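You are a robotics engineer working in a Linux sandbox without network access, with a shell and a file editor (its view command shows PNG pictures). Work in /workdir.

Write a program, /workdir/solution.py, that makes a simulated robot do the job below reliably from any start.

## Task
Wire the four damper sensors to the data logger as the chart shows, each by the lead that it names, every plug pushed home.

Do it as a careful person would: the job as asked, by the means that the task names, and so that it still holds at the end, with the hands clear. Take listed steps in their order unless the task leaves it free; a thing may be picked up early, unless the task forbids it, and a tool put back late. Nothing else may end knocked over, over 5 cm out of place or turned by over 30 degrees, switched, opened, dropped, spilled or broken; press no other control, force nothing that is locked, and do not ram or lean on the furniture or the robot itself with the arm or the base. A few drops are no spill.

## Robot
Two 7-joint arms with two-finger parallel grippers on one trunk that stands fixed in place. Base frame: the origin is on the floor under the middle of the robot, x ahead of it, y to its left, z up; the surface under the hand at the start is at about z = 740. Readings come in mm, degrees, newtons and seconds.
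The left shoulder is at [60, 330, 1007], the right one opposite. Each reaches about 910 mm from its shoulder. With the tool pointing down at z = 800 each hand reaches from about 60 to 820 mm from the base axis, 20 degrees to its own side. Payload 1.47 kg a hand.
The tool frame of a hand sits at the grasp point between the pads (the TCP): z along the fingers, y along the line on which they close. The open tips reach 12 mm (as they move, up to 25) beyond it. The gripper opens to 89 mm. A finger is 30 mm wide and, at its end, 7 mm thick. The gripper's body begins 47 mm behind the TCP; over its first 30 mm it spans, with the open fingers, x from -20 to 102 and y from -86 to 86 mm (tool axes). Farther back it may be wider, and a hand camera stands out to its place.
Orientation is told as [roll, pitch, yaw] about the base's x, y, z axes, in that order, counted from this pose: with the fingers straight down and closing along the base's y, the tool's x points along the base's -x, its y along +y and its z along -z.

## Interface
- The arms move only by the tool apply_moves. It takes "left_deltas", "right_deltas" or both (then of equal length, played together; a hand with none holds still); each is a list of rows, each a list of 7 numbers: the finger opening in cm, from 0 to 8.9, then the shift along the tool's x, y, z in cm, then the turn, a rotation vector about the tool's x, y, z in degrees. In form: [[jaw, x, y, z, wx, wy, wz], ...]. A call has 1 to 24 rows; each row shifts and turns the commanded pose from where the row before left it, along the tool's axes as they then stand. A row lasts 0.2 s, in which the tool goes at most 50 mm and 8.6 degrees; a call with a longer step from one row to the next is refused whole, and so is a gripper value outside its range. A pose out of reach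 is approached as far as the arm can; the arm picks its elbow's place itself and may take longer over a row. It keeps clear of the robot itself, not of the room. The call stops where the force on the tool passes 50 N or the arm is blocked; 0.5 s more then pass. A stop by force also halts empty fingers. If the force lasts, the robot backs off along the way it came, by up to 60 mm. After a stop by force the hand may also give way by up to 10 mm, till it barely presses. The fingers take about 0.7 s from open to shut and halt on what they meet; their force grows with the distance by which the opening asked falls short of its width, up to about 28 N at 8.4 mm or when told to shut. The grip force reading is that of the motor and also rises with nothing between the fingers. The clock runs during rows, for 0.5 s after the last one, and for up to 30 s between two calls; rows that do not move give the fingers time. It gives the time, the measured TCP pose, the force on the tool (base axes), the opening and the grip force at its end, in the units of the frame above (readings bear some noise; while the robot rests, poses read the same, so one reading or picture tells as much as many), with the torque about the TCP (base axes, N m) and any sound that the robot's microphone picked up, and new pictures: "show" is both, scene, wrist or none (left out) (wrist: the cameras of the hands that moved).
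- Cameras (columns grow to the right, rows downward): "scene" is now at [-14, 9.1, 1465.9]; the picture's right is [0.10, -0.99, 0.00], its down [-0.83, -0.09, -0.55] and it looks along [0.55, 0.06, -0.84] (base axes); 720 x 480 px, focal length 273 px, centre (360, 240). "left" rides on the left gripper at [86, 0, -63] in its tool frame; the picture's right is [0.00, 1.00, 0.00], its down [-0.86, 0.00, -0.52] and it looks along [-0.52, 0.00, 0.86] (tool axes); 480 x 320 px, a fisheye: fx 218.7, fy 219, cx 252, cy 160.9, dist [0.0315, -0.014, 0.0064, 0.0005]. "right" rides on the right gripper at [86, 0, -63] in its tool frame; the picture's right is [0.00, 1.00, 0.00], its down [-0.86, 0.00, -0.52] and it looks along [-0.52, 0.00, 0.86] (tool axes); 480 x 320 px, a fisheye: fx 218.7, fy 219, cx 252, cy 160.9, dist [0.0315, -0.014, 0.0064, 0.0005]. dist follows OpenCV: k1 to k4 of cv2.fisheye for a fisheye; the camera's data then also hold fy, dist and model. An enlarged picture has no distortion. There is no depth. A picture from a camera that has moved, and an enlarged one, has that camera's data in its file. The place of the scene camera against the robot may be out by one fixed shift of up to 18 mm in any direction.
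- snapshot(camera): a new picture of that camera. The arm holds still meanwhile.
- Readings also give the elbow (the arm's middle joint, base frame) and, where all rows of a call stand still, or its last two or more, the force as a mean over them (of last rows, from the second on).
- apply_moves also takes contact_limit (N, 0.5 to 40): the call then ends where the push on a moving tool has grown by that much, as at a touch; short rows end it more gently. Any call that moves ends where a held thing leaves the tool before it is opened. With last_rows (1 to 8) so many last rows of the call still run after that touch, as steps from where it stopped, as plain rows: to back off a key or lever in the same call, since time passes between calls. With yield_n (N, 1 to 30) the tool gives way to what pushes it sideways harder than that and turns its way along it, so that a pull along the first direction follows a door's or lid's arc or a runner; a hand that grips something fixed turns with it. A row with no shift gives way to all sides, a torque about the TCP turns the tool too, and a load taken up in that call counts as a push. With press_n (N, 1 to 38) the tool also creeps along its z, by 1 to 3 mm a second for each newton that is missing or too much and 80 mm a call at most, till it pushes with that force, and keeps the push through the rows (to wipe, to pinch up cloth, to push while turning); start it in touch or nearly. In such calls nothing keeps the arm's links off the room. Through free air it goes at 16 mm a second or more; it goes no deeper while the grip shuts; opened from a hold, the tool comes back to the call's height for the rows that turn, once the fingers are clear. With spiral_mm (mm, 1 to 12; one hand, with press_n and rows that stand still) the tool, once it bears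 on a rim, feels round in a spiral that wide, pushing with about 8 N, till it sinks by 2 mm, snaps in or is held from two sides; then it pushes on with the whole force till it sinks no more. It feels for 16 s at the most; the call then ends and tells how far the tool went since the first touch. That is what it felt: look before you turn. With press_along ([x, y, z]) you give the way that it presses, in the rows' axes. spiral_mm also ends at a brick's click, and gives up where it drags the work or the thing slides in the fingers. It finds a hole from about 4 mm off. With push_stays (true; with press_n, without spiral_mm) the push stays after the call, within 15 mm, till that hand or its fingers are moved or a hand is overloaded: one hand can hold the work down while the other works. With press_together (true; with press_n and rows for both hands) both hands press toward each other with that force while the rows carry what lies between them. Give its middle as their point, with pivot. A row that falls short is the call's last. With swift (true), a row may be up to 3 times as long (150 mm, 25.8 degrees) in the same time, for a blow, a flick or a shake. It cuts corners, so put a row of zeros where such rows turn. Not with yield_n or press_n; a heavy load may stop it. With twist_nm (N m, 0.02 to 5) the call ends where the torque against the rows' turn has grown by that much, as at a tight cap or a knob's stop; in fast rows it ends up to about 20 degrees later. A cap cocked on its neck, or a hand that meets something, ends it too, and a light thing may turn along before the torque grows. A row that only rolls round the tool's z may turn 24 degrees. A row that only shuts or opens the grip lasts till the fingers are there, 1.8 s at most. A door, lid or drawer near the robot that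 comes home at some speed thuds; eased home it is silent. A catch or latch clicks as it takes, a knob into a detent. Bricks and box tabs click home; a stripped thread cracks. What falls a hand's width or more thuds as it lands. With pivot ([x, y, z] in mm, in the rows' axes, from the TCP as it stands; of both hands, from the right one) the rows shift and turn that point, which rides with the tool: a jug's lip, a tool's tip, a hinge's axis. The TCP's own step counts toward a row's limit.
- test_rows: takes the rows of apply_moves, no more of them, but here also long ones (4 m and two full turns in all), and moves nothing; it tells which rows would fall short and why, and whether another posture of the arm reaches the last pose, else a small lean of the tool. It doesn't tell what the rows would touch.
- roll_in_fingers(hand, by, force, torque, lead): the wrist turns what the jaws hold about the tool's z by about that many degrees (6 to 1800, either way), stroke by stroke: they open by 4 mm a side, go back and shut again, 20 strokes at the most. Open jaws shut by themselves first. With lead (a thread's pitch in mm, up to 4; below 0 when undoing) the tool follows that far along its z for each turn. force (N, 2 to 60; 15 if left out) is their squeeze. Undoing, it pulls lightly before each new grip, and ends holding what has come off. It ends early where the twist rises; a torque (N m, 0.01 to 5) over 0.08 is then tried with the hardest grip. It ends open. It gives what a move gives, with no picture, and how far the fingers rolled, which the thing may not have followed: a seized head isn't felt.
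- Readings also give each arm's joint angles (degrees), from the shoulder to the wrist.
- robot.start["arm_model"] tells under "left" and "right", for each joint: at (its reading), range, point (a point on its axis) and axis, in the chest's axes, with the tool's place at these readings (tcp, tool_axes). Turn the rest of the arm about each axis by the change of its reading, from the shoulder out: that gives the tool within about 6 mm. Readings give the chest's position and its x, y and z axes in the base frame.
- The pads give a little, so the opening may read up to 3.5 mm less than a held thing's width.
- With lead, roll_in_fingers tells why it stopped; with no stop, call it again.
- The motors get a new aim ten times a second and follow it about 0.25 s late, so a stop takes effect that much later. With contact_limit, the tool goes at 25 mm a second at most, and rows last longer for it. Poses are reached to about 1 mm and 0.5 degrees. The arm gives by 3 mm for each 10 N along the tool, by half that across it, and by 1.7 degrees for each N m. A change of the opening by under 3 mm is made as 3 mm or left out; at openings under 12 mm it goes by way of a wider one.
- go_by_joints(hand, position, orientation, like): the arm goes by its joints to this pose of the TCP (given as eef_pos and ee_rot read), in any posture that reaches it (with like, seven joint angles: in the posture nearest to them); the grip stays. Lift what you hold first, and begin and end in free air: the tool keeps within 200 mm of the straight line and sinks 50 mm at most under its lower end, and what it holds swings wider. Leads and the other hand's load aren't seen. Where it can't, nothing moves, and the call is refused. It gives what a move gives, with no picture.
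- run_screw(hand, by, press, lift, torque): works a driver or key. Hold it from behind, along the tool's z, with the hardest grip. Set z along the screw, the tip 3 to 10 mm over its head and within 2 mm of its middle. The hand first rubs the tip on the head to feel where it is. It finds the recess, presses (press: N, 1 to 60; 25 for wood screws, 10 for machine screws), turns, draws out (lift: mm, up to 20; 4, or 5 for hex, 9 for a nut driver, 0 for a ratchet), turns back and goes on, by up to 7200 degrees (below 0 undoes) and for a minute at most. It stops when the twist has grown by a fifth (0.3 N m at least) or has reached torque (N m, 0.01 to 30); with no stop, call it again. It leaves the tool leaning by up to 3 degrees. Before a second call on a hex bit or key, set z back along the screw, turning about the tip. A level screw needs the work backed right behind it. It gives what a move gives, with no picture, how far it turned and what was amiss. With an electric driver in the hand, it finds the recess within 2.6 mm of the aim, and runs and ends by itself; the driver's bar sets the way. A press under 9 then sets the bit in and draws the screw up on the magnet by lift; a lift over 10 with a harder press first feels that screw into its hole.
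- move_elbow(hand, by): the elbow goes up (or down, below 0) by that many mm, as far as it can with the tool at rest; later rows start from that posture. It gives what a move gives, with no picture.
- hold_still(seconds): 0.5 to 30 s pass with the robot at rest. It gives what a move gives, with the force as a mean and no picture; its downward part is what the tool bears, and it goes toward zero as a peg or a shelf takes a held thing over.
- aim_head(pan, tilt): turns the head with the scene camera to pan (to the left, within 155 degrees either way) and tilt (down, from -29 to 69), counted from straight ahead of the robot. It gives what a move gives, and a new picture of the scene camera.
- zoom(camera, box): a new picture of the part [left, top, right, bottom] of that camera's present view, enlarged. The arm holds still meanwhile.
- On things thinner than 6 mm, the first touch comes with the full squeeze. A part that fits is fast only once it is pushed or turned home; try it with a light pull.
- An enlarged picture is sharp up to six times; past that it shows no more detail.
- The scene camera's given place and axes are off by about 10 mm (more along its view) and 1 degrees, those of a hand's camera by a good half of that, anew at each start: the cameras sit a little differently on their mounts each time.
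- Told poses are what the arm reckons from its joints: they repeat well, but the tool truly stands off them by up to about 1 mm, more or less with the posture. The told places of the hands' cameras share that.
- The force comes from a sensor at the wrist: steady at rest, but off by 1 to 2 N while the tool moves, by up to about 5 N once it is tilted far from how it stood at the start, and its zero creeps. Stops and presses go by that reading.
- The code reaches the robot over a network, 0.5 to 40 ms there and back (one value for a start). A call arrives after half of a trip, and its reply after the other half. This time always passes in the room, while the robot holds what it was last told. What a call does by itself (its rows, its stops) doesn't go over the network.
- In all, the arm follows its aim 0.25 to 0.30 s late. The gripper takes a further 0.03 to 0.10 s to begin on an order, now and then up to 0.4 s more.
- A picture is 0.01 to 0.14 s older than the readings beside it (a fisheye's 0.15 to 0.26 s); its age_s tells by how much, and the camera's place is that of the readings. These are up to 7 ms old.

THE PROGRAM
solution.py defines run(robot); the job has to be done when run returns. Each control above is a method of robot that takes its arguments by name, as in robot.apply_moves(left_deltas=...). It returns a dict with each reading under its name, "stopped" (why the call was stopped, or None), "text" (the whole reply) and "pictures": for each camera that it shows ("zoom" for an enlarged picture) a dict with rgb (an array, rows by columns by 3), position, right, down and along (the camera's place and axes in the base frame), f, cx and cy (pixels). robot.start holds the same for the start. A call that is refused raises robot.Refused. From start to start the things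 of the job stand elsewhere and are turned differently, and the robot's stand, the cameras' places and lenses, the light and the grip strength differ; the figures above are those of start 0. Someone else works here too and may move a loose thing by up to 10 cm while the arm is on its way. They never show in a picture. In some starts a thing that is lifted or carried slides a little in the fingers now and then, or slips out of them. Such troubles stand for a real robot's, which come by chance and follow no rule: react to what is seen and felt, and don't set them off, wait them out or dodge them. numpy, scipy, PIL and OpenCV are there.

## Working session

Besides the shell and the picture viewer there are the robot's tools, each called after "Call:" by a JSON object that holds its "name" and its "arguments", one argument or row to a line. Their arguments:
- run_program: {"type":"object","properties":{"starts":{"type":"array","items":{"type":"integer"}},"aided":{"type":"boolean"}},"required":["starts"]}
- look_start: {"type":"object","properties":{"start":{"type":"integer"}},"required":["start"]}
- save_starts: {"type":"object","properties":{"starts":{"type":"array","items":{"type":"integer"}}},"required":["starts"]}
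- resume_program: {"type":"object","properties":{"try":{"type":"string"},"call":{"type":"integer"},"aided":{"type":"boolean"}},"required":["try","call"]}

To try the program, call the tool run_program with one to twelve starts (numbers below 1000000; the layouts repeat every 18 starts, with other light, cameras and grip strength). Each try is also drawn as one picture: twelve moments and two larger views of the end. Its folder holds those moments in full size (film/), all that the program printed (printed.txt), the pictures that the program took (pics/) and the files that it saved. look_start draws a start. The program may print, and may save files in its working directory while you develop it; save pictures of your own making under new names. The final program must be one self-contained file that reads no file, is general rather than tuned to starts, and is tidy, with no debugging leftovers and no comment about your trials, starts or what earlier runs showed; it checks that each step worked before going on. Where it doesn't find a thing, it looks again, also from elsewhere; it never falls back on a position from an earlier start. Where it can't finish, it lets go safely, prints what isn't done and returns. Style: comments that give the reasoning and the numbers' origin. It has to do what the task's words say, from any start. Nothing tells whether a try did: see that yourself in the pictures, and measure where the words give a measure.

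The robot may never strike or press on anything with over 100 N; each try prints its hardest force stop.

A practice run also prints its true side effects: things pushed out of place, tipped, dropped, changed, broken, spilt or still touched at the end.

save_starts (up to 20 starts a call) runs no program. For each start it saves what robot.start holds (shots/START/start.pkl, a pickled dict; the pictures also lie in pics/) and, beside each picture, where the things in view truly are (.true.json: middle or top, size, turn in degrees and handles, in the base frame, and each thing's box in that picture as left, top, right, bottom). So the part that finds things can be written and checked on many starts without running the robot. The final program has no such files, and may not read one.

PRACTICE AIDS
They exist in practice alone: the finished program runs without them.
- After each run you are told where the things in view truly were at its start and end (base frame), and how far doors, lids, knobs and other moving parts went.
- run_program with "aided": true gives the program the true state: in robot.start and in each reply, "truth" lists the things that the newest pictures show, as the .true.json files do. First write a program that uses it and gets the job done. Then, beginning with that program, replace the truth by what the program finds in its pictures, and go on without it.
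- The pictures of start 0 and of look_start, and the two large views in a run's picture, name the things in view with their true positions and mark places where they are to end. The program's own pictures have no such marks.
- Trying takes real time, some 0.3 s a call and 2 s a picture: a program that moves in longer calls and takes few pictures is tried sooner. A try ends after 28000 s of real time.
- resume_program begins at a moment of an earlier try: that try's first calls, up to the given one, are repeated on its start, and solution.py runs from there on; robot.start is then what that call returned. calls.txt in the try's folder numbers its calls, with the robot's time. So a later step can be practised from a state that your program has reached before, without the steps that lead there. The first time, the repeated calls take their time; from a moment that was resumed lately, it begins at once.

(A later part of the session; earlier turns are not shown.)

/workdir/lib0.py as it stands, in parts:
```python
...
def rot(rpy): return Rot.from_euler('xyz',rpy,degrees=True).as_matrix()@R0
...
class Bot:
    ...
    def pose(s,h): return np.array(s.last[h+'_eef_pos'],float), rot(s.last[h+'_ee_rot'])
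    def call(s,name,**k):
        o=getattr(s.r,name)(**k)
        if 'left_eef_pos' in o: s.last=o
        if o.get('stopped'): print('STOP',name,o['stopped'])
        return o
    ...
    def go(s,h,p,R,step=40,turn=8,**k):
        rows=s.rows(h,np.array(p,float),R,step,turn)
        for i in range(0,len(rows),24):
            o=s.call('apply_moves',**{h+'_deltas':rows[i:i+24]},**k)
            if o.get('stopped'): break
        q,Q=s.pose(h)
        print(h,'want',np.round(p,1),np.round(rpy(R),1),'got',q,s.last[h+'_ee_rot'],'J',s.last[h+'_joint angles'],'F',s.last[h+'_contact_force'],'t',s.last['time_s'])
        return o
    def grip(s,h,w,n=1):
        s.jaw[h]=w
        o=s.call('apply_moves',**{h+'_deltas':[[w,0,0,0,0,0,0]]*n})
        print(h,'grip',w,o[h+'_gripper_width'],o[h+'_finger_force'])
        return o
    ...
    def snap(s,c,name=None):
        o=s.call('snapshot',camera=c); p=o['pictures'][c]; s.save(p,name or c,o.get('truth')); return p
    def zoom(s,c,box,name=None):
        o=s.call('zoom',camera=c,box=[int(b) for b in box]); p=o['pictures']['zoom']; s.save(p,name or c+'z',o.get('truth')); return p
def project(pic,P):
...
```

View /workdir/v/a.png

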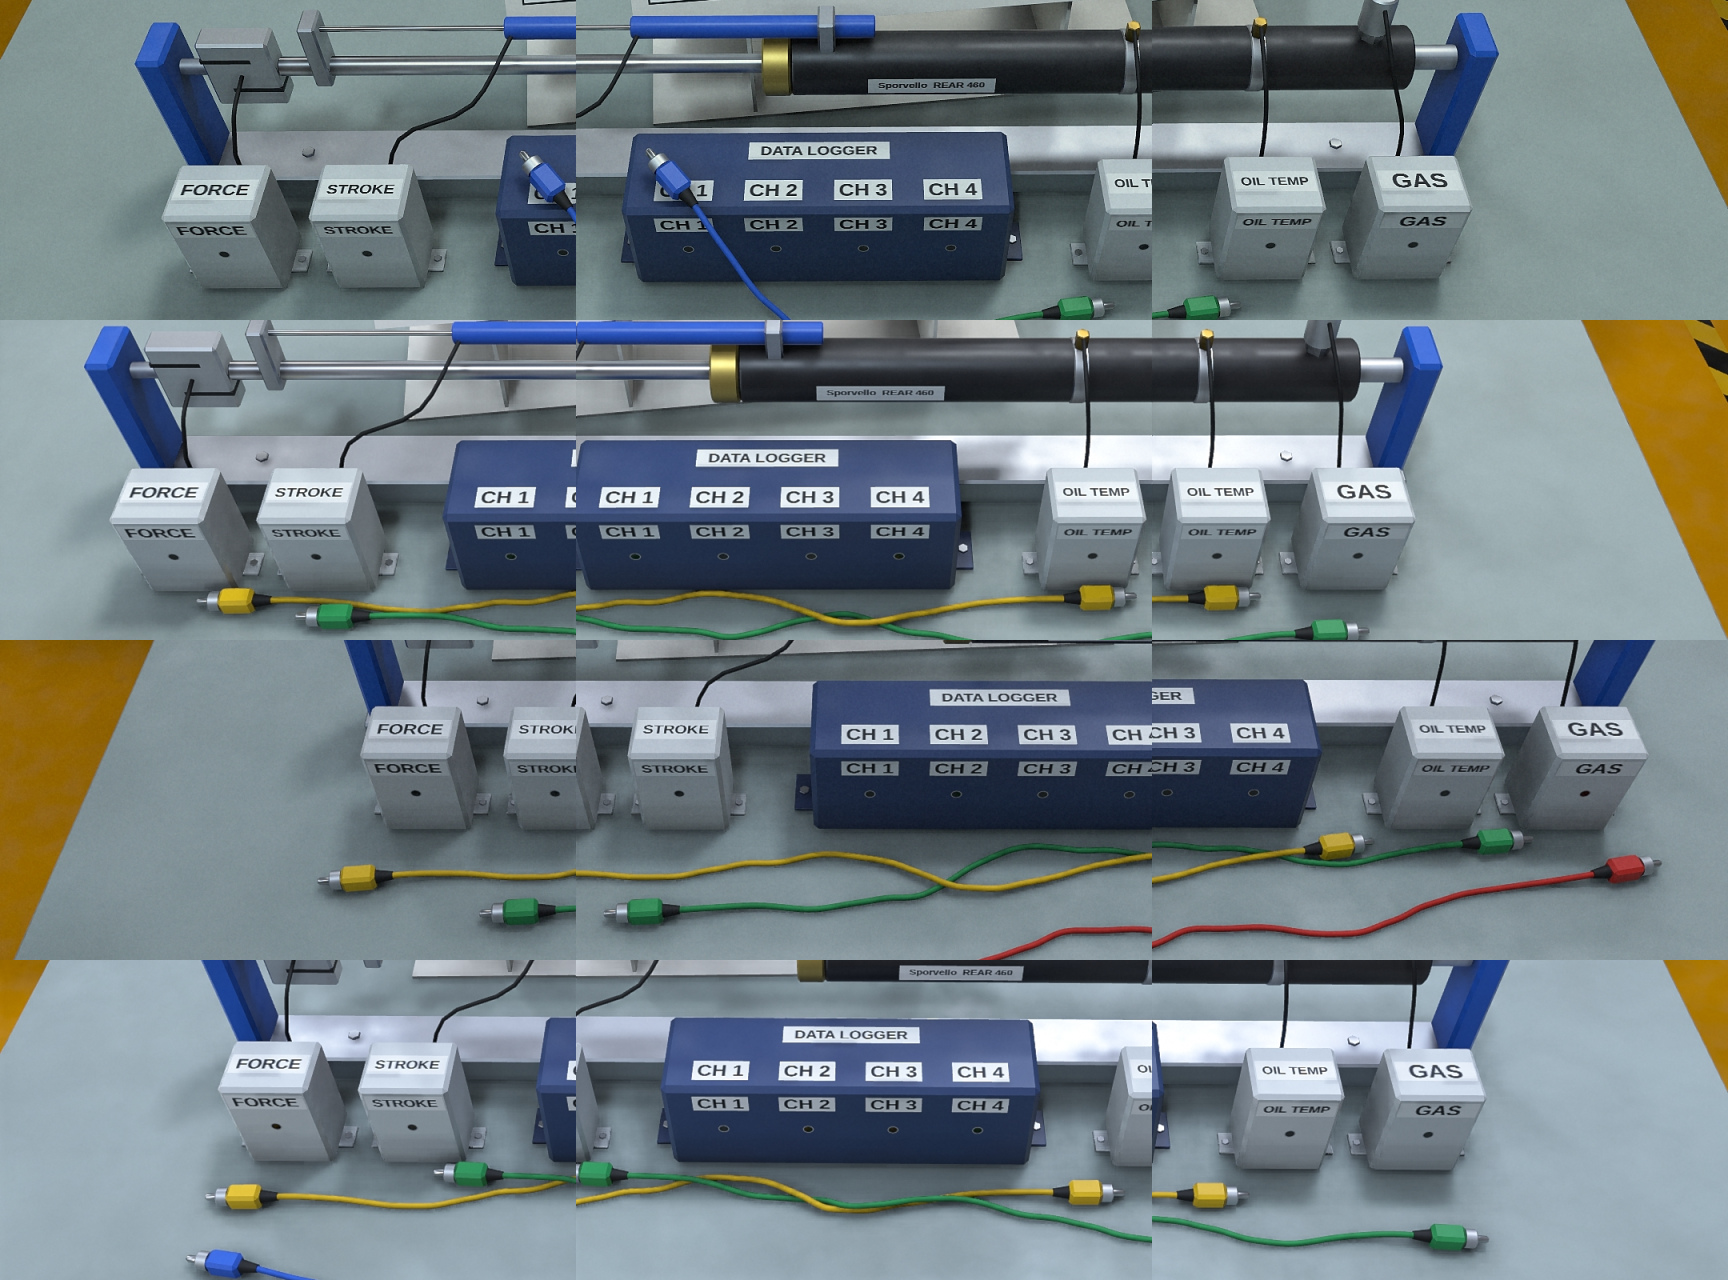

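```bash
cd /workdir; cat > tools.py <<'EOF'
import numpy as np, cv2, pickle, glob, json
from lib0 import *
def load(p): return pickle.load(open(p,'rb'))
def ray(pic,uv):
    uv=np.atleast_2d(np.array(uv,float))
    x=(uv[:,0]-pic['cx'])/pic['f']; y=(uv[:,1]-pic['cy'])/pic.get('fy',pic['f'])
    d=x[:,None]*pic['right']+y[:,None]*pic['down']+pic['along']
    return d/np.linalg.norm(d,axis=1)[:,None]
def hit(pic,uv,ax,val):
    d=ray(pic,uv); t=(val-pic['position'][ax])/d[:,ax]
    return pic['position']+d*t[:,None]
EOF
python3 -c "
from tools import *
np.set_printoptions(precision=1,suppress=True)
p=load('runs/003_start1/003_scenez.pkl')[0]
b=hit(p,[[70,380],[590,395]],2,740); print('bottom',b)
X=b[:,0].mean()
print('holes',hit(p,[[142,332],[269,336],[396,340],[522,344]],0,X))
print('top edge',hit(p,[[60,272],[615,287]],0,X))
print('blue plug',hit(p,[[610,430]],2,747))
p=load('runs/003_start1/004_scenez.pkl')[0]
b=hit(p,[[190,394],[335,398],[415,398],[560,403]],2,740); print('bottom',b)
X=b[:,0].mean()
print('holes',hit(p,[[236,331],[482,339]],0,X))
print('top edge',hit(p,[[140,265],[295,270]],0,X))
"
cat lib0.py > solution.py; cat >> solution.py <<'EOF'
def zoom_mm(b,c,pic,P,half,name=None):
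    u,v=project(pic,P)[0]
    d=np.linalg.norm(np.array(P)-pic['position'])
    hw=half*pic['f']/d
    return b.zoom(c,[u-hw,v-hw,u+hw,v+hw],name)
def run(robot):
    b=Bot(robot)
    b.go('right',[250,-420,1050],rot([0,0,-45]))
    b.grip('left',4)
    X=575
    b.go('left',[450,200,950],rot([0,0,0]))
    for pos,o in (([520,280,850],[0,0,0]),([530,230,810],[0,0,0]),([470,230,830],[0,-20,0]),([490,150,830],[0,-15,45]),([490,200,830],[25,-10,0]),
                  ([490,100,830],[0,-15,0]),([540,50,810],[0,0,0]),([490,50,830],[0,-10,-30]),([500,0,830],[-25,-10,0]),([500,0,830],[0,-10,40])):
        b.go('left',pos,rot(o))
        p=b.snap('left')
        b.zoom('left',[150,40,354,244],'w')
    b.go('left',[540,70,810],rot([0,0,0]))
    p=b.snap('left')
    zoom_mm(b,'left',p,[X,70,790],22,'hole')
    zoom_mm(b,'left',p,[X,70,790],50,'hole')
    b.go('left',[520,70,830],rot([0,0,0]))
    b.go('left',[520,270,830],rot([0,0,0]))
    b.go('left',[540,270,810],rot([0,0,0]))
    p=b.snap('left')
    zoom_mm(b,'left',p,[X,270,790],22,'hole')
    zoom_mm(b,'left',p,[X,270,790],50,'hole')
EOF
```

```text
bottom [[ 569.8  103.8  740. ]
 [ 566.8 -160.4  740. ]]
holes [[ 568.3   65.2  780.8]
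 [ 568.3    2.8  779.7]
 [ 568.3  -59.6  778.5]
 [ 568.3 -121.4  777.3]]
top edge [[ 568.3  102.1  823.5]
 [ 568.3 -159.8  820.4]]
blue plug [[ 539.5 -166.9  747. ]]
bottom [[571.6 335.7 740. ]
 [571.  273.4 740. ]
 [571.9 239.3 740. ]
 [570.7 177.2 740. ]]
holes [[571.3 304.8 782.4]
 [571.3 203.8 780.4]]
top edge [[571.3 332.8 821.7]
 [571.3 271.4 820.4]]
```

```bash
cd /workdir; sed -i 's/X=575/X=567/; s/\[540,70,810\]/[535,44,810]/; s/\[X,70,790\]/[X,44,780]/g; s/\[520,70,830\]/[520,44,830]/; s/\[520,270,830\]/[520,284,830]/; s/\[540,270,810\]/[535,284,810]/; s/\[X,270,790\]/[X,284,780]/g; s/\[540,50,810\]/[535,50,810]/' solution.py
```

```text
(no output)
```

Call:
{"name": "run_program", "arguments": {
  "starts": [1],
  "aided": true
}}

```text
start 1: the program ran to its end; ended at 25 s after 43 calls; force stops 0; side effects: none; picture: runs/007_start1/film.png
truly, at the start (base frame, mm): yellow lead middle [454.0, -79.0, 743.0]; yellow plug middle [469.0, 190.0, 748.0], turned -96.0 degrees; yellow plug middle [446.0, -350.0, 747.0], turned -21.0 degrees; blue lead middle [483.0, 70.0, 744.0]; blue plug middle [415.0, 331.0, 747.0], turned -50.0 degrees; blue plug middle [537.0, -191.0, 747.0], turned -98.0 degrees; green lead middle [503.0, -117.0, 743.0]; green plug middle [527.0, 149.0, 747.0], turned -97.0 degrees; green plug middle [483.0, -384.0, 747.0], turned -87.0 degrees; red lead middle [397.0, -87.0, 743.0]; red plug middle [403.0, 182.0, 747.0], turned -87.0 degrees; red plug middle [391.0, -357.0, 747.0], turned -92.0 degrees
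truly, at the end (base frame, mm): yellow lead middle [454.0, -79.0, 743.0]; yellow plug middle [469.0, 190.0, 748.0], turned -96.0 degrees; yellow plug middle [446.0, -350.0, 747.0], turned -21.0 degrees; blue lead middle [483.0, 70.0, 744.0]; blue plug middle [415.0, 331.0, 747.0], turned -50.0 degrees; blue plug middle [537.0, -191.0, 747.0], turned -98.0 degrees; green lead middle [503.0, -117.0, 743.0]; green plug middle [527.0, 149.0, 747.0], turned -97.0 degrees; green plug middle [483.0, -384.0, 747.0], turned -87.0 degrees; red lead middle [397.0, -87.0, 743.0]; red plug middle [403.0, 182.0, 747.0], turned -87.0 degrees; red plug middle [391.0, -357.0, 747.0], turned -92.0 degrees
50] [  0.   0. -45.] got [ 250.4 -420.  1050. ] [0.3, 0.1, -45.1] J [31.5, -68.1, -28.4, 142.3, -26.6, 101.5, -120.7] F [0.1, 0.0, -0.1] t 2.9
left grip 4 40.4 0.0
left want [450 200 950] [0. 0. 0.] got [449.7 200.2 949.3] [0.0, 0.1, -0.1] J [43.8, -10.9, -24.2, 130.6, -5.2, 59.6, -157.5] F [-0.1, 0.0, 0.2] t 5.6
left want [520 280 850] [0. 0. 0.] got [520.6 279.5 851. ] [0.1, 0.1, -0.2] J [15.9, 8.3, -9.7, 127.7, 1.9, 44.3, -175.3] F [0.1, -0.1, 0.0] t 7.0
left want [530 230 810] [0. 0. 0.] got [529.8 230.1 809.5] [0.0, 0.1, 0.4] J [18.9, 15.8, -6.9, 125.5, 3.0, 39.0, -169.8] F [-0.2, -0.1, -0.5] t 8.1
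left want [470 230 830] [  0. -20.   0.] got [469.5 231.3 829.7] [-0.3, -20.5, 0.3] J [21.4, -2.9, -10.1, 154.0, -26.2, 9.6, -143.5] F [0.1, -0.3, -0.4] t 9.3
left want [490 150 830] [  0. -15.  45.] got [490.  148.3 829.7] [0.5, -15.1, 44.9] J [28.9, 9.6, -1.5, 131.5, -24.1, 37.2, -88.5] F [0.1, 0.1, -0.4] t 11.1
left want [490 200 830] [ 25. -10.   0.] got [490.6 201.1 830. ] [24.8, -10.0, -0.4] J [26.9, 11.3, 0.0, 129.3, -36.4, 48.7, -124.6] F [0.2, -0.2, -0.4] t 12.8
left want [490 100 830] [  0. -15.   0.] got [490.5 100.3 830.5] [0.2, -15.0, 0.0] J [23.5, 9.2, 5.6, 135.0, -20.5, 24.1, -133.1] F [-0.4, -0.2, -0.1] t 14.2
left want [535  50 810] [0. 0. 0.] got [535.2  48.5 809.6] [-0.2, 0.0, 0.0] J [20.7, 27.4, 10.9, 108.2, -6.8, 45.0, -144.9] F [0.2, -0.1, 0.1] t 15.2
left want [490  50 830] [  0. -10. -30.] got [489.   51.2 830.2] [0.2, -10.3, -30.0] J [15.4, 14.1, 17.7, 128.0, -10.1, 28.5, -169.4] F [-0.1, 0.1, -0.3] t 16.6
left want [500   0 830] [-25. -10.  -0.] got [5.001e+02 2.000e-01 8.303e+02] [-25.0, -9.7, 0.3] J [0.3, 20.3, 35.1, 128.9, 20.1, 13.7, -169.0] F [-0.1, -0.2, 0.4] t 18.2
left want [500   0 830] [ -0. -10.  40.] got [ 5.008e+02 -1.000e-01  8.300e+02] [-0.2, -9.9, 39.8] J [40.2, 23.7, -0.4, 110.1, -13.6, 45.0, -90.8] F [0.1, 0.0, -0.2] t 20.1
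left want [535  44 810] [0. 0. 0.] got [534.8  42.8 810.5] [-0.1, -0.1, -0.2] J [21.6, 27.6, 10.5, 107.6, -6.7, 45.2, -144.6] F [-0.1, 0.2, -0.1] t 21.9
left want [520  44 830] [0. 0. 0.] got [519.5  44.9 829.1] [0.5, -0.1, 0.0] J [21.9, 23.6, 11.0, 110.1, -6.6, 47.0, -143.5] F [0.0, -0.1, 0.1] t 22.9
left want [520 284 830] [0. 0. 0.] got [518.6 284.3 829.4] [-0.2, 0.4, 0.2] J [3.2, 10.4, 2.4, 128.9, -0.3, 41.1, -174.1] F [0.0, -0.2, 0.0] t 24.6
left want [535 284 810] [0. 0. 0.] got [536.6 283.9 811. ] [-0.1, -0.1, 0.3] J [3.2, 15.2, 2.3, 126.1, -0.8, 38.6, -173.7] F [-0.1, -0.3, 0.1] t 25.3
```

```bash
cd /workdir; cd runs/007_start1; python3 -c "
import cv2,numpy as np,glob
ims=[cv2.imread(n) for n in sorted(glob.glob('*_w.png'))+sorted(glob.glob('*_hole.png'))]
ims+=[ims[0]*0]*2
cv2.imwrite('../../v/a.png',cv2.resize(np.vstack([np.hstack(ims[i:i+4]) for i in (0,4,8,12)]),None,fx=.8,fy=.8,interpolation=cv2.INTER_AREA))
"
```

```text
(no output)
```

View /workdir/v/a.png

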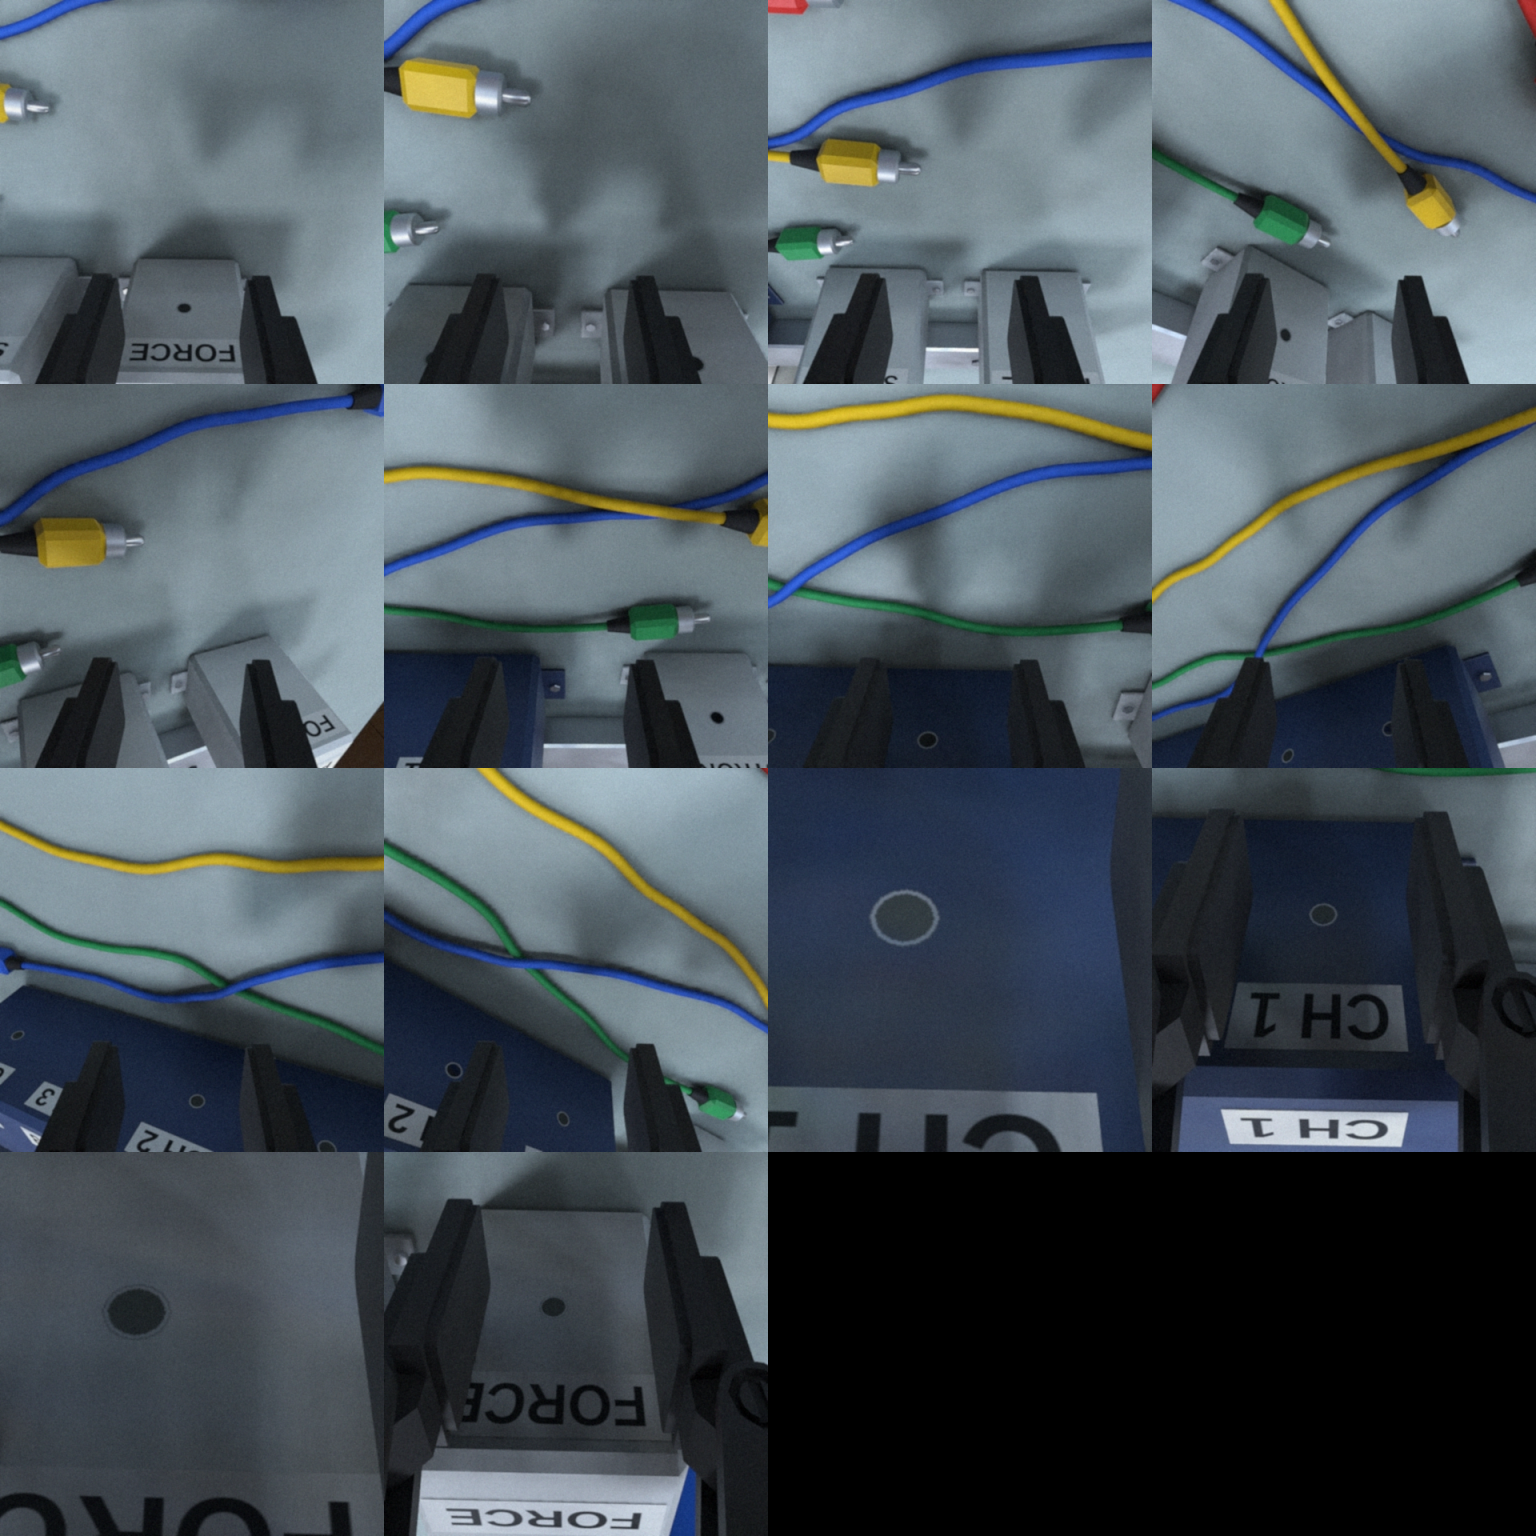

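```bash
cd /workdir; cat >> tools.py <<'EOF'
def flatten(pic,origin,ex,ey,half_w,half_h,res):
    a=np.arange(-half_w,half_w+1e-6,res); b=np.arange(-half_h,half_h+1e-6,res)
    P=np.asarray(origin,float)+a[None,:,None]*np.asarray(ex,float)+b[:,None,None]*np.asarray(ey,float)
    uv=project(pic,P.reshape(-1,3)).reshape(len(b),len(a),2).astype(np.float32)-0.5
    return cv2.remap(pic['rgb'],uv[...,0],uv[...,1],cv2.INTER_LINEAR,borderMode=cv2.BORDER_REPLICATE),P
def ring_score(g,res,r=2.7):
    g=np.log(cv2.GaussianBlur(g.astype(np.float32),(0,0),0.2/res)+8)
    ang=np.linspace(0,2*np.pi,16,endpoint=False); D=[]
    def sh(rr,a):
        M=np.float32([[1,0,rr*np.cos(a)/res],[0,1,rr*np.sin(a)/res]])
        return cv2.warpAffine(g,M,g.shape[::-1],flags=cv2.INTER_LINEAR|cv2.WARP_INVERSE_MAP,borderMode=cv2.BORDER_REPLICATE)
    for a in ang: D.append(sh(r+.35,a)-sh(r-.7,a))
    D=np.array(D)
    return D.mean(0)-D.std(0)
EOF
cat > ba1.py <<'EOF'
from tools import *
from scipy.optimize import least_squares
np.set_printoptions(precision=2,suppress=True,linewidth=150)
H=np.array([[567,284,780],[567,183,780],[567,44,780],[567,-18,780],[567,-80,780],[567,-142,780]],float)
obs=[];tiles=[]
for fn in sorted(glob.glob('runs/007_start1/0*.pkl')):
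    pic,st,_=load(fn)
    for i,h in enumerate(H):
        uv=project(pic,h)[0]
        hh,ww=pic['rgb'].shape[:2]
        if not(10<uv[0]<ww-10 and 10<uv[1]<hh-10): continue
        if pic.get('model')=='fisheye' and np.linalg.norm(h-pic['position'])>200: continue
        im,P=flatten(pic,h,[0,-1,0],[0,0,-1],14,14,.2)
        s=ring_score(im.mean(2),.2); j=np.unravel_index(s.argmax(),s.shape)
        w=np.maximum(s[j[0]-3:j[0]+4,j[1]-3:j[1]+4]-s.max()*.6,0)
        if w.shape!=(7,7): continue
        q=(P[j[0]-3:j[0]+4,j[1]-3:j[1]+4]*w[...,None]).sum((0,1))/w.sum()
        im=im.copy(); cv2.circle(im,j[::-1],14,(255,0,0),1); cv2.putText(im,'%.2f'%s.max(),(0,12),0,.45,(255,255,0)); tiles.append(im)
        if s.max()>.12: obs.append((pic,st,i,q,fn))
while len(tiles)%10: tiles.append(tiles[0]*0)
cv2.imwrite('v/a.png',np.vstack([np.hstack(tiles[i:i+10]) for i in range(0,len(tiles),10)])[...,::-1])
def res(x,pr=False):
    out=[]
    dR=Rot.from_rotvec(np.radians(x[:3])).as_matrix()
    for pic,st,i,q,fn in obs:
        C=np.c_[pic['right'],pic['down'],pic['along']]
        d=C.T@(q-pic['position']); d/=np.linalg.norm(d)
        d=C@dR@d; o=pic['position']+C@x[3:6]
        v=H[i]+x[6+3*i:9+3*i]-o
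        e=np.cross(v,d); out+=list(e)
        if pr: print(fn[-14:],i,e)
    return np.r_[np.array(out)/.5,x[:3]/.6,x[3:6]/5,x[6:]/50]
r=least_squares(res,np.zeros(6+18),loss='soft_l1')
res(r.x,True); print(r.x[:6]); print(H+r.x[6:].reshape(-1,3)); print(np.sqrt(np.diag(np.linalg.inv(r.jac.T@r.jac))))
EOF
python3 ba1.py
```

```text
1/001_left.pkl 0 [-0.06  0.3  -0.07]
art1/002_w.pkl 0 [-0.35 -0.13 -0.33]
1/007_left.pkl 2 [0.13 0.38 0.02]
art1/008_w.pkl 1 [ 0.15 -0.2   0.03]
art1/012_w.pkl 1 [-0.12  0.22 -0.04]
1/013_left.pkl 2 [-1.44 -0.11 -1.74]
art1/014_w.pkl 2 [-0.69 -1.11 -0.67]
1/015_left.pkl 2 [0.32 0.43 0.22]
art1/016_w.pkl 2 [0.37 0.29 0.39]
1/017_left.pkl 2 [-0.09  0.14 -0.14]
1/017_left.pkl 3 [-0.24 -0.23 -0.29]
art1/018_w.pkl 3 [ 0.22 -0.27  0.54]
1/019_left.pkl 2 [ 0.26 -0.11  0.25]
1/019_left.pkl 3 [-0.21  0.18 -0.22]
1/019_left.pkl 4 [-0.  0. -0.]
1/019_left.pkl 5 [-0.  0. -0.]
art1/020_w.pkl 2 [0.1  0.1  0.25]
art1/020_w.pkl 3 [0.06 0.31 0.2 ]
1/021_left.pkl 2 [ 0.05 -1.01  0.15]
1/024_left.pkl 0 [ 0.43 -0.13  0.53]
[-0.12 -0.64  0.13  3.55 -1.15  4.65]
[[ 552.83  278.93  784.9 ]
 [ 550.84  171.72  782.9 ]
 [ 556.66   39.7   779.6 ]
 [ 554.78  -21.82  780.42]
 [ 561.88  -84.05  774.04]
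 [ 560.05 -146.81  774.95]]
[ 0.4   0.42  0.25  1.48  1.72  0.98  4.16  0.88  4.07  4.29  2.37  3.24  0.58  0.84  1.69  1.37  1.04  1.32 40.35  8.25 29.17 35.91 24.27 26.07]
```

View /workdir/v/a.png

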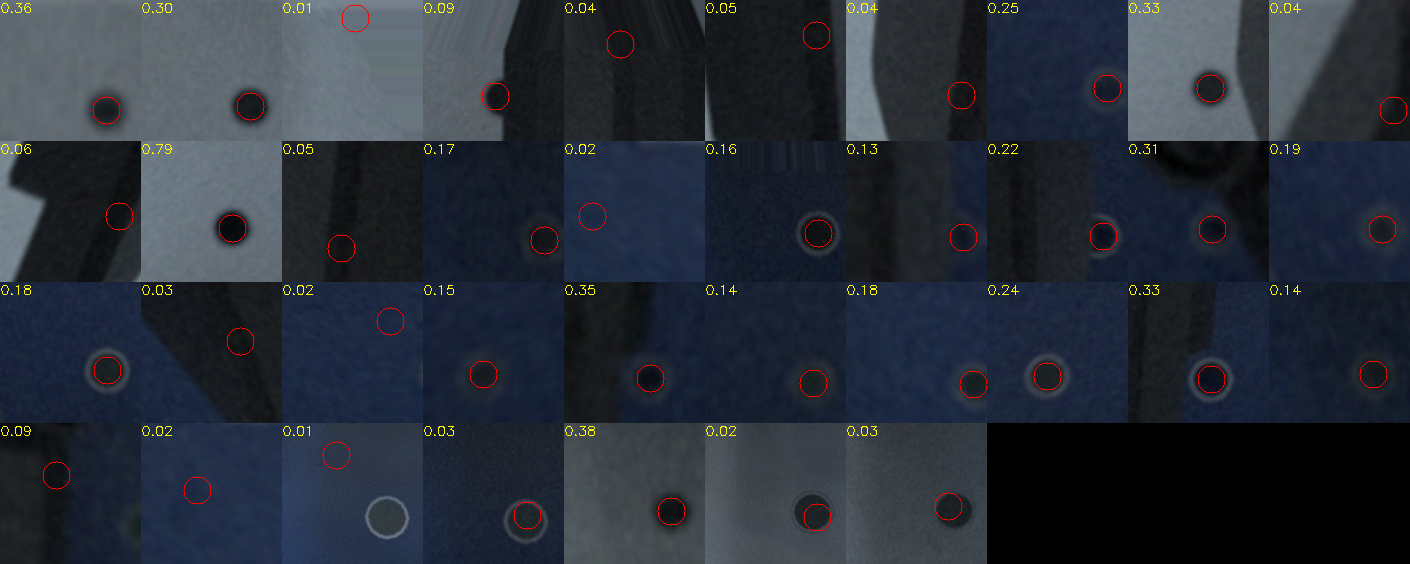

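```bash
cd /workdir; sed -i 's/^H=.*/H=np.array([[555,279,781],[555,172,781],[555,40,781],[555,-22,781],[555,-84,781],[555,-146,781]],float)/; s/ring_score(im.mean(2),.2)/ring_score(im.mean(2),.2,3.1)/; s/j\[::-1\],14/j[::-1],15/' ba1.py; python3 ba1.py
```

```text
1/001_left.pkl 0 [-0.14  0.37 -0.15]
art1/002_w.pkl 0 [-0.55 -0.14 -0.54]
1/007_left.pkl 1 [-0.04  0.16  0.12]
1/007_left.pkl 2 [ 0.08 -0.08  0.18]
art1/008_w.pkl 1 [ 0.39 -0.15  0.48]
1/011_left.pkl 1 [-0.53  0.75 -0.39]
art1/012_w.pkl 1 [-0.47  0.68 -0.34]
1/013_left.pkl 1 [-0.31  0.09 -0.27]
1/013_left.pkl 2 [-1.32  0.2  -1.7 ]
art1/014_w.pkl 2 [-0.59 -0.65 -0.66]
1/015_left.pkl 1 [ 2.32 -0.45  3.51]
art1/016_w.pkl 3 [0.49 0.37 0.3 ]
1/017_left.pkl 2 [-0.14  1.04 -0.08]
1/017_left.pkl 3 [-0.55 -0.22 -0.86]
art1/018_w.pkl 2 [0.33 0.62 0.69]
art1/018_w.pkl 3 [-0.07 -0.27  0.03]
art1/018_w.pkl 5 [-0.29 -0.47  0.45]
1/019_left.pkl 3 [-0.06  0.01 -0.07]
1/019_left.pkl 5 [ 0.21  0.74 -0.38]
art1/020_w.pkl 2 [ 0.07 -0.07  0.02]
art1/020_w.pkl 3 [0.19 0.12 0.31]
1/021_left.pkl 1 [ 1.31 -1.35 -0.32]
1/021_left.pkl 2 [ 0.05 -0.55  0.11]
1/021_left.pkl 4 [ 0.  0. -0.]
1/022_hole.pkl 2 [ 0.04 -0.33  0.08]
1/023_hole.pkl 2 [0.34 0.23 0.41]
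1/024_left.pkl 0 [ 0.13 -0.05  0.16]
1/024_left.pkl 1 [-0.03  0.06 -0.11]
1/025_hole.pkl 0 [0.24 0.06 0.29]
1/026_hole.pkl 0 [ 0.12 -0.18  0.16]
[-0.87 -0.4  -0.56  2.26 -5.2   5.06]
[[ 553.66  278.89  781.51]
 [ 559.48  176.91  776.43]
 [ 555.6    39.4   778.41]
 [ 555.88  -22.28  777.93]
 [ 552.25  -85.38  779.73]
 [ 550.41 -140.48  781.76]]
[ 0.29  0.27  0.16  0.94  1.2   0.72  3.26  0.74  2.96  0.68  0.9   0.98  0.78  0.7   1.2   0.79  0.8   1.15 28.01 34.8  22.62  2.49  2.03  1.73]
```

View /workdir/v/a.png

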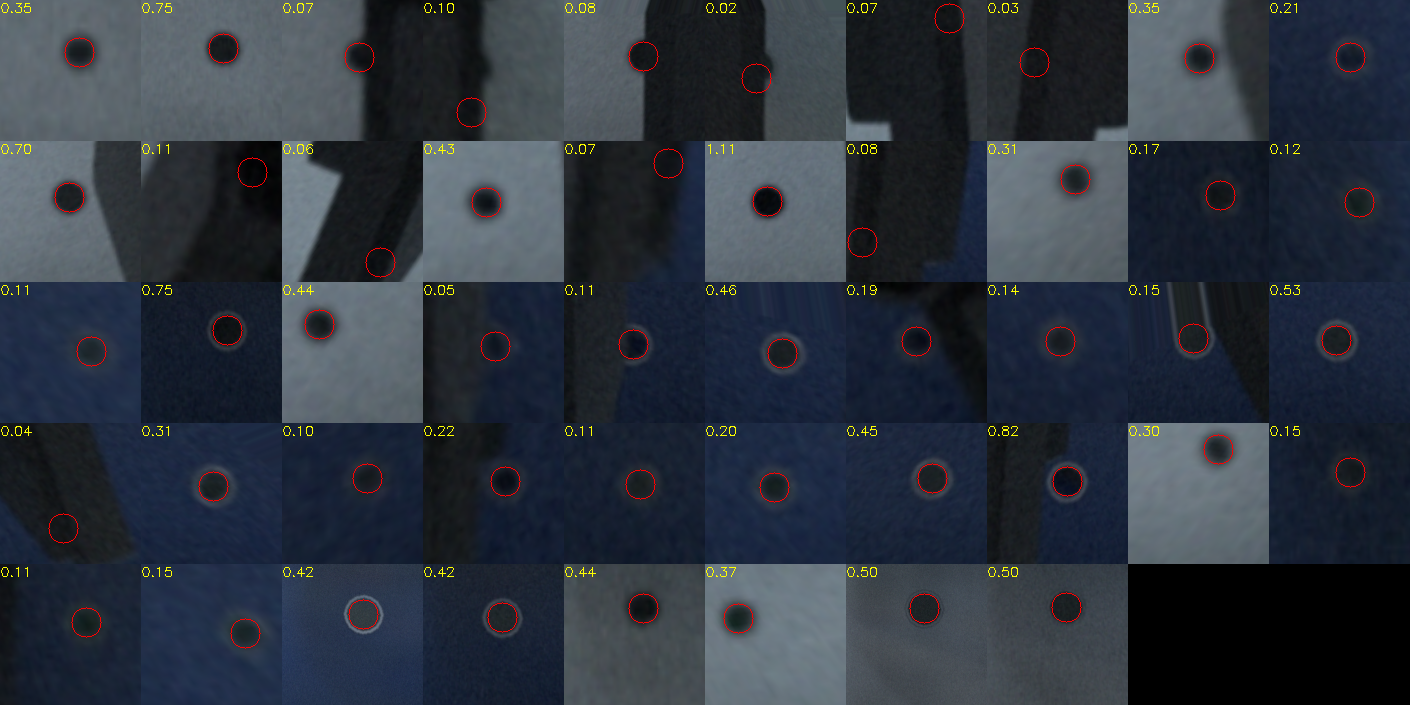

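```bash
cd /workdir; cat >> lib0.py <<'EOF'
import time
def zoom_mm(b,c,pic,P,half,name=None):
    u,v=project(pic,P)[0]
    d=np.linalg.norm(np.array(P)-pic['position'])
    hw=half*pic['f']/d
    return b.zoom(c,[u-hw,v-hw,u+hw,v+hw],name)
def tr(o,name):
    for t in o.get('truth') or []:
        if t['name']==name: print('   T',t['centre'],t['yaw'],t['tilt'])
def step(b,h,d,n=1,still=2,**k):
    p,R=b.pose(h)
    rows=[[b.jaw[h]]+[float(x) for x in R.T@np.array(d,float)/10/n]+[0,0,0]]*n+[[b.jaw[h],0,0,0,0,0,0]]*still
    o=b.call('apply_moves',**{h+'_deltas':rows},**k)
    print('step',d,o[h+'_eef_pos'],o[h+'_ee_rot'],'F',o[h+'_contact_force'],'T',o[h+'_ft_torque'],'w',o[h+'_gripper_width'],o[h+'_finger_force'],o['time_s'],[l for l in o['text'].split('\n') if ':' not in l or 'sound' in l or 'heard' in l])
    return o
EOF
cat lib0.py > solution.py; cat >> solution.py <<'EOF'
def run(robot):
    b=Bot(robot); t0=time.time()
    b.go('right',[250,-420,1050],rot([0,0,-45]))
    b.grip('left',3)
    b.go('left',[403,179,850],rot([0,0,93]))
    b.go('left',[403,179,785],rot([0,0,93]))
    for i in range(3):
        o=b.call('hold_still',seconds=0.5); print(o['left_eef_pos'],o['left_ee_rot'])
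    b.go('left',[403,179,767],rot([0,0,93]),step=6)
    step(b,'left',[0,0,0])
    print('wall',time.time()-t0)
    b.grip('left',0)
    step(b,'left',[0,0,0])
    p=b.snap('left'); print('wall',time.time()-t0)
    b.zoom('left',[200,150,300,250],'hand'); print('wall',time.time()-t0)
    b.go('left',[403,179,810],rot([0,0,93]),step=15)
    step(b,'left',[0,0,0])
    b.zoom('left',[200,150,300,250],'hand')
    b.go('left',[480,279,830],rot([0,0,0]),step=15)
    b.go('left',[510,279,799],rot([0,0,0]),step=15)
    step(b,'left',[0,0,0])
    print('wall',time.time()-t0)
    b.zoom('left',[200,160,300,260],'hand')
    b.go('left',[521,279,799],rot([0,0,0]),step=15)
    step(b,'left',[0,0,0])
    b.zoom('left',[200,160,300,260],'hand')
    for i in range(22):
        o=step(b,'left',[1,0,0])
        if o['left_contact_force'][0]<-30: break
    b.zoom('left',[200,160,300,260],'hand')
    print('wall',time.time()-t0)
    b.grip('left',2.8)
    step(b,'left',[0,0,0])
    b.go('left',b.pose('left')[0]+[0,0,60],rot([0,0,0]),step=15)
    b.go('left',[450,279,880],rot([0,0,0]),step=15)
    o=b.call('snapshot',camera='scene'); tr(o,'red plug')
    b.zoom('scene',[215,170,305,230])
EOF
```

```text
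(no output)
```

Call:
{"name": "run_program", "arguments": {
  "starts": [1],
  "aided": true
}}

```text
start 1: the program ran to its end; ended at 55 s after 52 calls; force stops 0; side effects: none; picture: runs/008_start1/film.png
truly, at the start (base frame, mm): yellow lead middle [454.0, -79.0, 743.0]; yellow plug middle [469.0, 190.0, 748.0], turned -96.0 degrees; yellow plug middle [446.0, -350.0, 747.0], turned -21.0 degrees; blue lead middle [483.0, 70.0, 744.0]; blue plug middle [415.0, 331.0, 747.0], turned -50.0 degrees; blue plug middle [537.0, -191.0, 747.0], turned -98.0 degrees; green lead middle [503.0, -117.0, 743.0]; green plug middle [527.0, 149.0, 747.0], turned -97.0 degrees; green plug middle [483.0, -384.0, 747.0], turned -87.0 degrees; red lead middle [397.0, -87.0, 743.0]; red plug middle [403.0, 182.0, 747.0], turned -87.0 degrees; red plug middle [391.0, -357.0, 747.0], turned -92.0 degrees
truly, at the end (base frame, mm): yellow lead middle [454.0, -79.0, 743.0]; yellow plug middle [469.0, 190.0, 748.0], turned -96.0 degrees; yellow plug middle [446.0, -350.0, 747.0], turned -33.0 degrees; blue lead middle [483.0, 70.0, 744.0]; blue plug middle [415.0, 331.0, 747.0], turned -30.0 degrees; blue plug middle [537.0, -191.0, 747.0], turned -98.0 degrees; green lead middle [503.0, -117.0, 743.0]; green plug middle [527.0, 149.0, 747.0], turned -97.0 degrees; green plug middle [483.0, -384.0, 747.0], turned -87.0 degrees; red lead middle [399.0, 87.0, 744.0]; red plug middle [524.0, 306.0, 748.0], turned -145.0 degrees; red plug middle [384.0, -175.0, 747.0], turned -68.0 degrees
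[1, 0, 0] [527.3, 279.4, 799.3] [-0.2, 0.2, 0.0] F [-0.3, -0.1, -0.1] T [0.01, -0.05, 0.01] w 15.2 27.9 31.2 []
step [1, 0, 0] [528.2, 279.4, 799.4] [-0.2, 0.2, 0.0] F [-0.2, -0.1, -0.1] T [0.01, -0.03, 0.01] w 15.2 28.0 32.3 []
step [1, 0, 0] [529.2, 279.1, 799.0] [-0.2, 0.2, 0.0] F [-0.3, -0.1, -0.2] T [0.0, -0.04, 0.02] w 15.2 28.0 33.4 []
step [1, 0, 0] [530.2, 279.4, 799.0] [-0.2, 0.2, 0.0] F [-0.2, 0.1, -0.3] T [-0.02, -0.02, 0.02] w 15.2 28.1 34.5 []
step [1, 0, 0] [530.2, 279.4, 798.7] [-0.2, 0.4, 0.0] F [-2.7, -0.1, 0.3] T [0.0, 0.03, 0.01] w 15.2 28.2 35.6 []
step [1, 0, 0] [530.0, 279.4, 798.4] [-0.2, 0.5, 0.0] F [-4.9, -0.1, 1.3] T [0.01, 0.05, 0.01] w 15.2 28.4 36.8 []
step [1, 0, 0] [530.1, 279.4, 798.5] [-0.2, 0.6, 0.0] F [-6.8, -0.1, 1.4] T [0.02, 0.07, 0.01] w 15.2 27.4 37.9 []
step [1, 0, 0] [530.1, 279.4, 798.5] [-0.1, 0.7, 0.0] F [-9.2, 0.0, 2.5] T [0.01, 0.08, 0.01] w 14.8 27.5 39.0 []
step [1, 0, 0] [530.2, 279.4, 798.6] [-0.1, 0.8, 0.0] F [-11.3, 0.1, 3.4] T [0.01, 0.11, 0.01] w 14.8 28.3 40.1 []
step [1, 0, 0] [530.2, 279.4, 798.5] [-0.1, 1.0, 0.0] F [-13.4, 0.1, 4.3] T [0.01, 0.11, 0.01] w 14.8 28.0 41.3 []
step [1, 0, 0] [530.3, 279.4, 798.3] [-0.1, 1.1, -0.1] F [-15.2, 0.0, 5.0] T [0.02, 0.14, 0.01] w 14.8 28.0 42.4 []
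step [1, 0, 0] [530.3, 279.4, 797.9] [-0.1, 1.2, -0.1] F [-16.9, 0.1, 5.5] T [0.01, 0.14, 0.02] w 14.8 27.5 43.5 []
step [1, 0, 0] [530.4, 279.2, 797.2] [-0.1, 1.4, -0.1] F [-18.8, 0.0, 6.2] T [0.02, 0.16, 0.02] w 14.8 27.8 44.6 []
step [1, 0, 0] [530.4, 279.2, 797.2] [-0.1, 1.5, -0.1] F [-20.3, -0.1, 6.4] T [0.02, 0.19, 0.02] w 14.8 27.8 45.7 []
step [1, 0, 0] [530.5, 279.2, 797.2] [-0.1, 1.6, -0.1] F [-22.3, 0.1, 7.4] T [0.01, 0.21, 0.01] w 14.8 28.1 46.9 []
step [1, 0, 0] [530.5, 279.2, 797.0] [0.0, 1.7, -0.2] F [-24.4, 0.1, 8.2] T [0.01, 0.23, 0.02] w 14.8 27.8 48.0 []
step [1, 0, 0] [530.4, 279.2, 796.8] [0.0, 1.8, -0.2] F [-26.4, 0.2, 8.8] T [0.01, 0.25, 0.01] w 14.8 28.3 49.1 []
wall 219.69748616218567
left grip 2.8 28.0 0.0
step [0, 0, 0] [530.4, 279.3, 796.8] [0.0, 1.8, -0.1] F [-0.1, 0.0, 0.1] T [0.01, -0.01, 0.0] w 28.0 0.2 52.0 []
left want [530.4 279.3 856.8] [0. 0. 0.] got [541.1 279.  859.5] [0.1, -1.5, -0.2] J [10.9, 9.8, -4.8, 124.3, 0.8, 44.5, -174.6] F [-0.1, 0.1, -0.1] t 53.4
left want [450 279 880] [0. 0. 0.] got [450.  278.5 879.2] [0.1, -0.2, 0.3] J [11.5, -7.4, -3.9, 140.7, -0.9, 46.5, -171.4] F [0.0, 0.2, 0.0] t 55.3
   T [524.0, 306.0, 748.0] -145.0 90
   T [384.0, -175.0, 747.0] -68.0 90
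```

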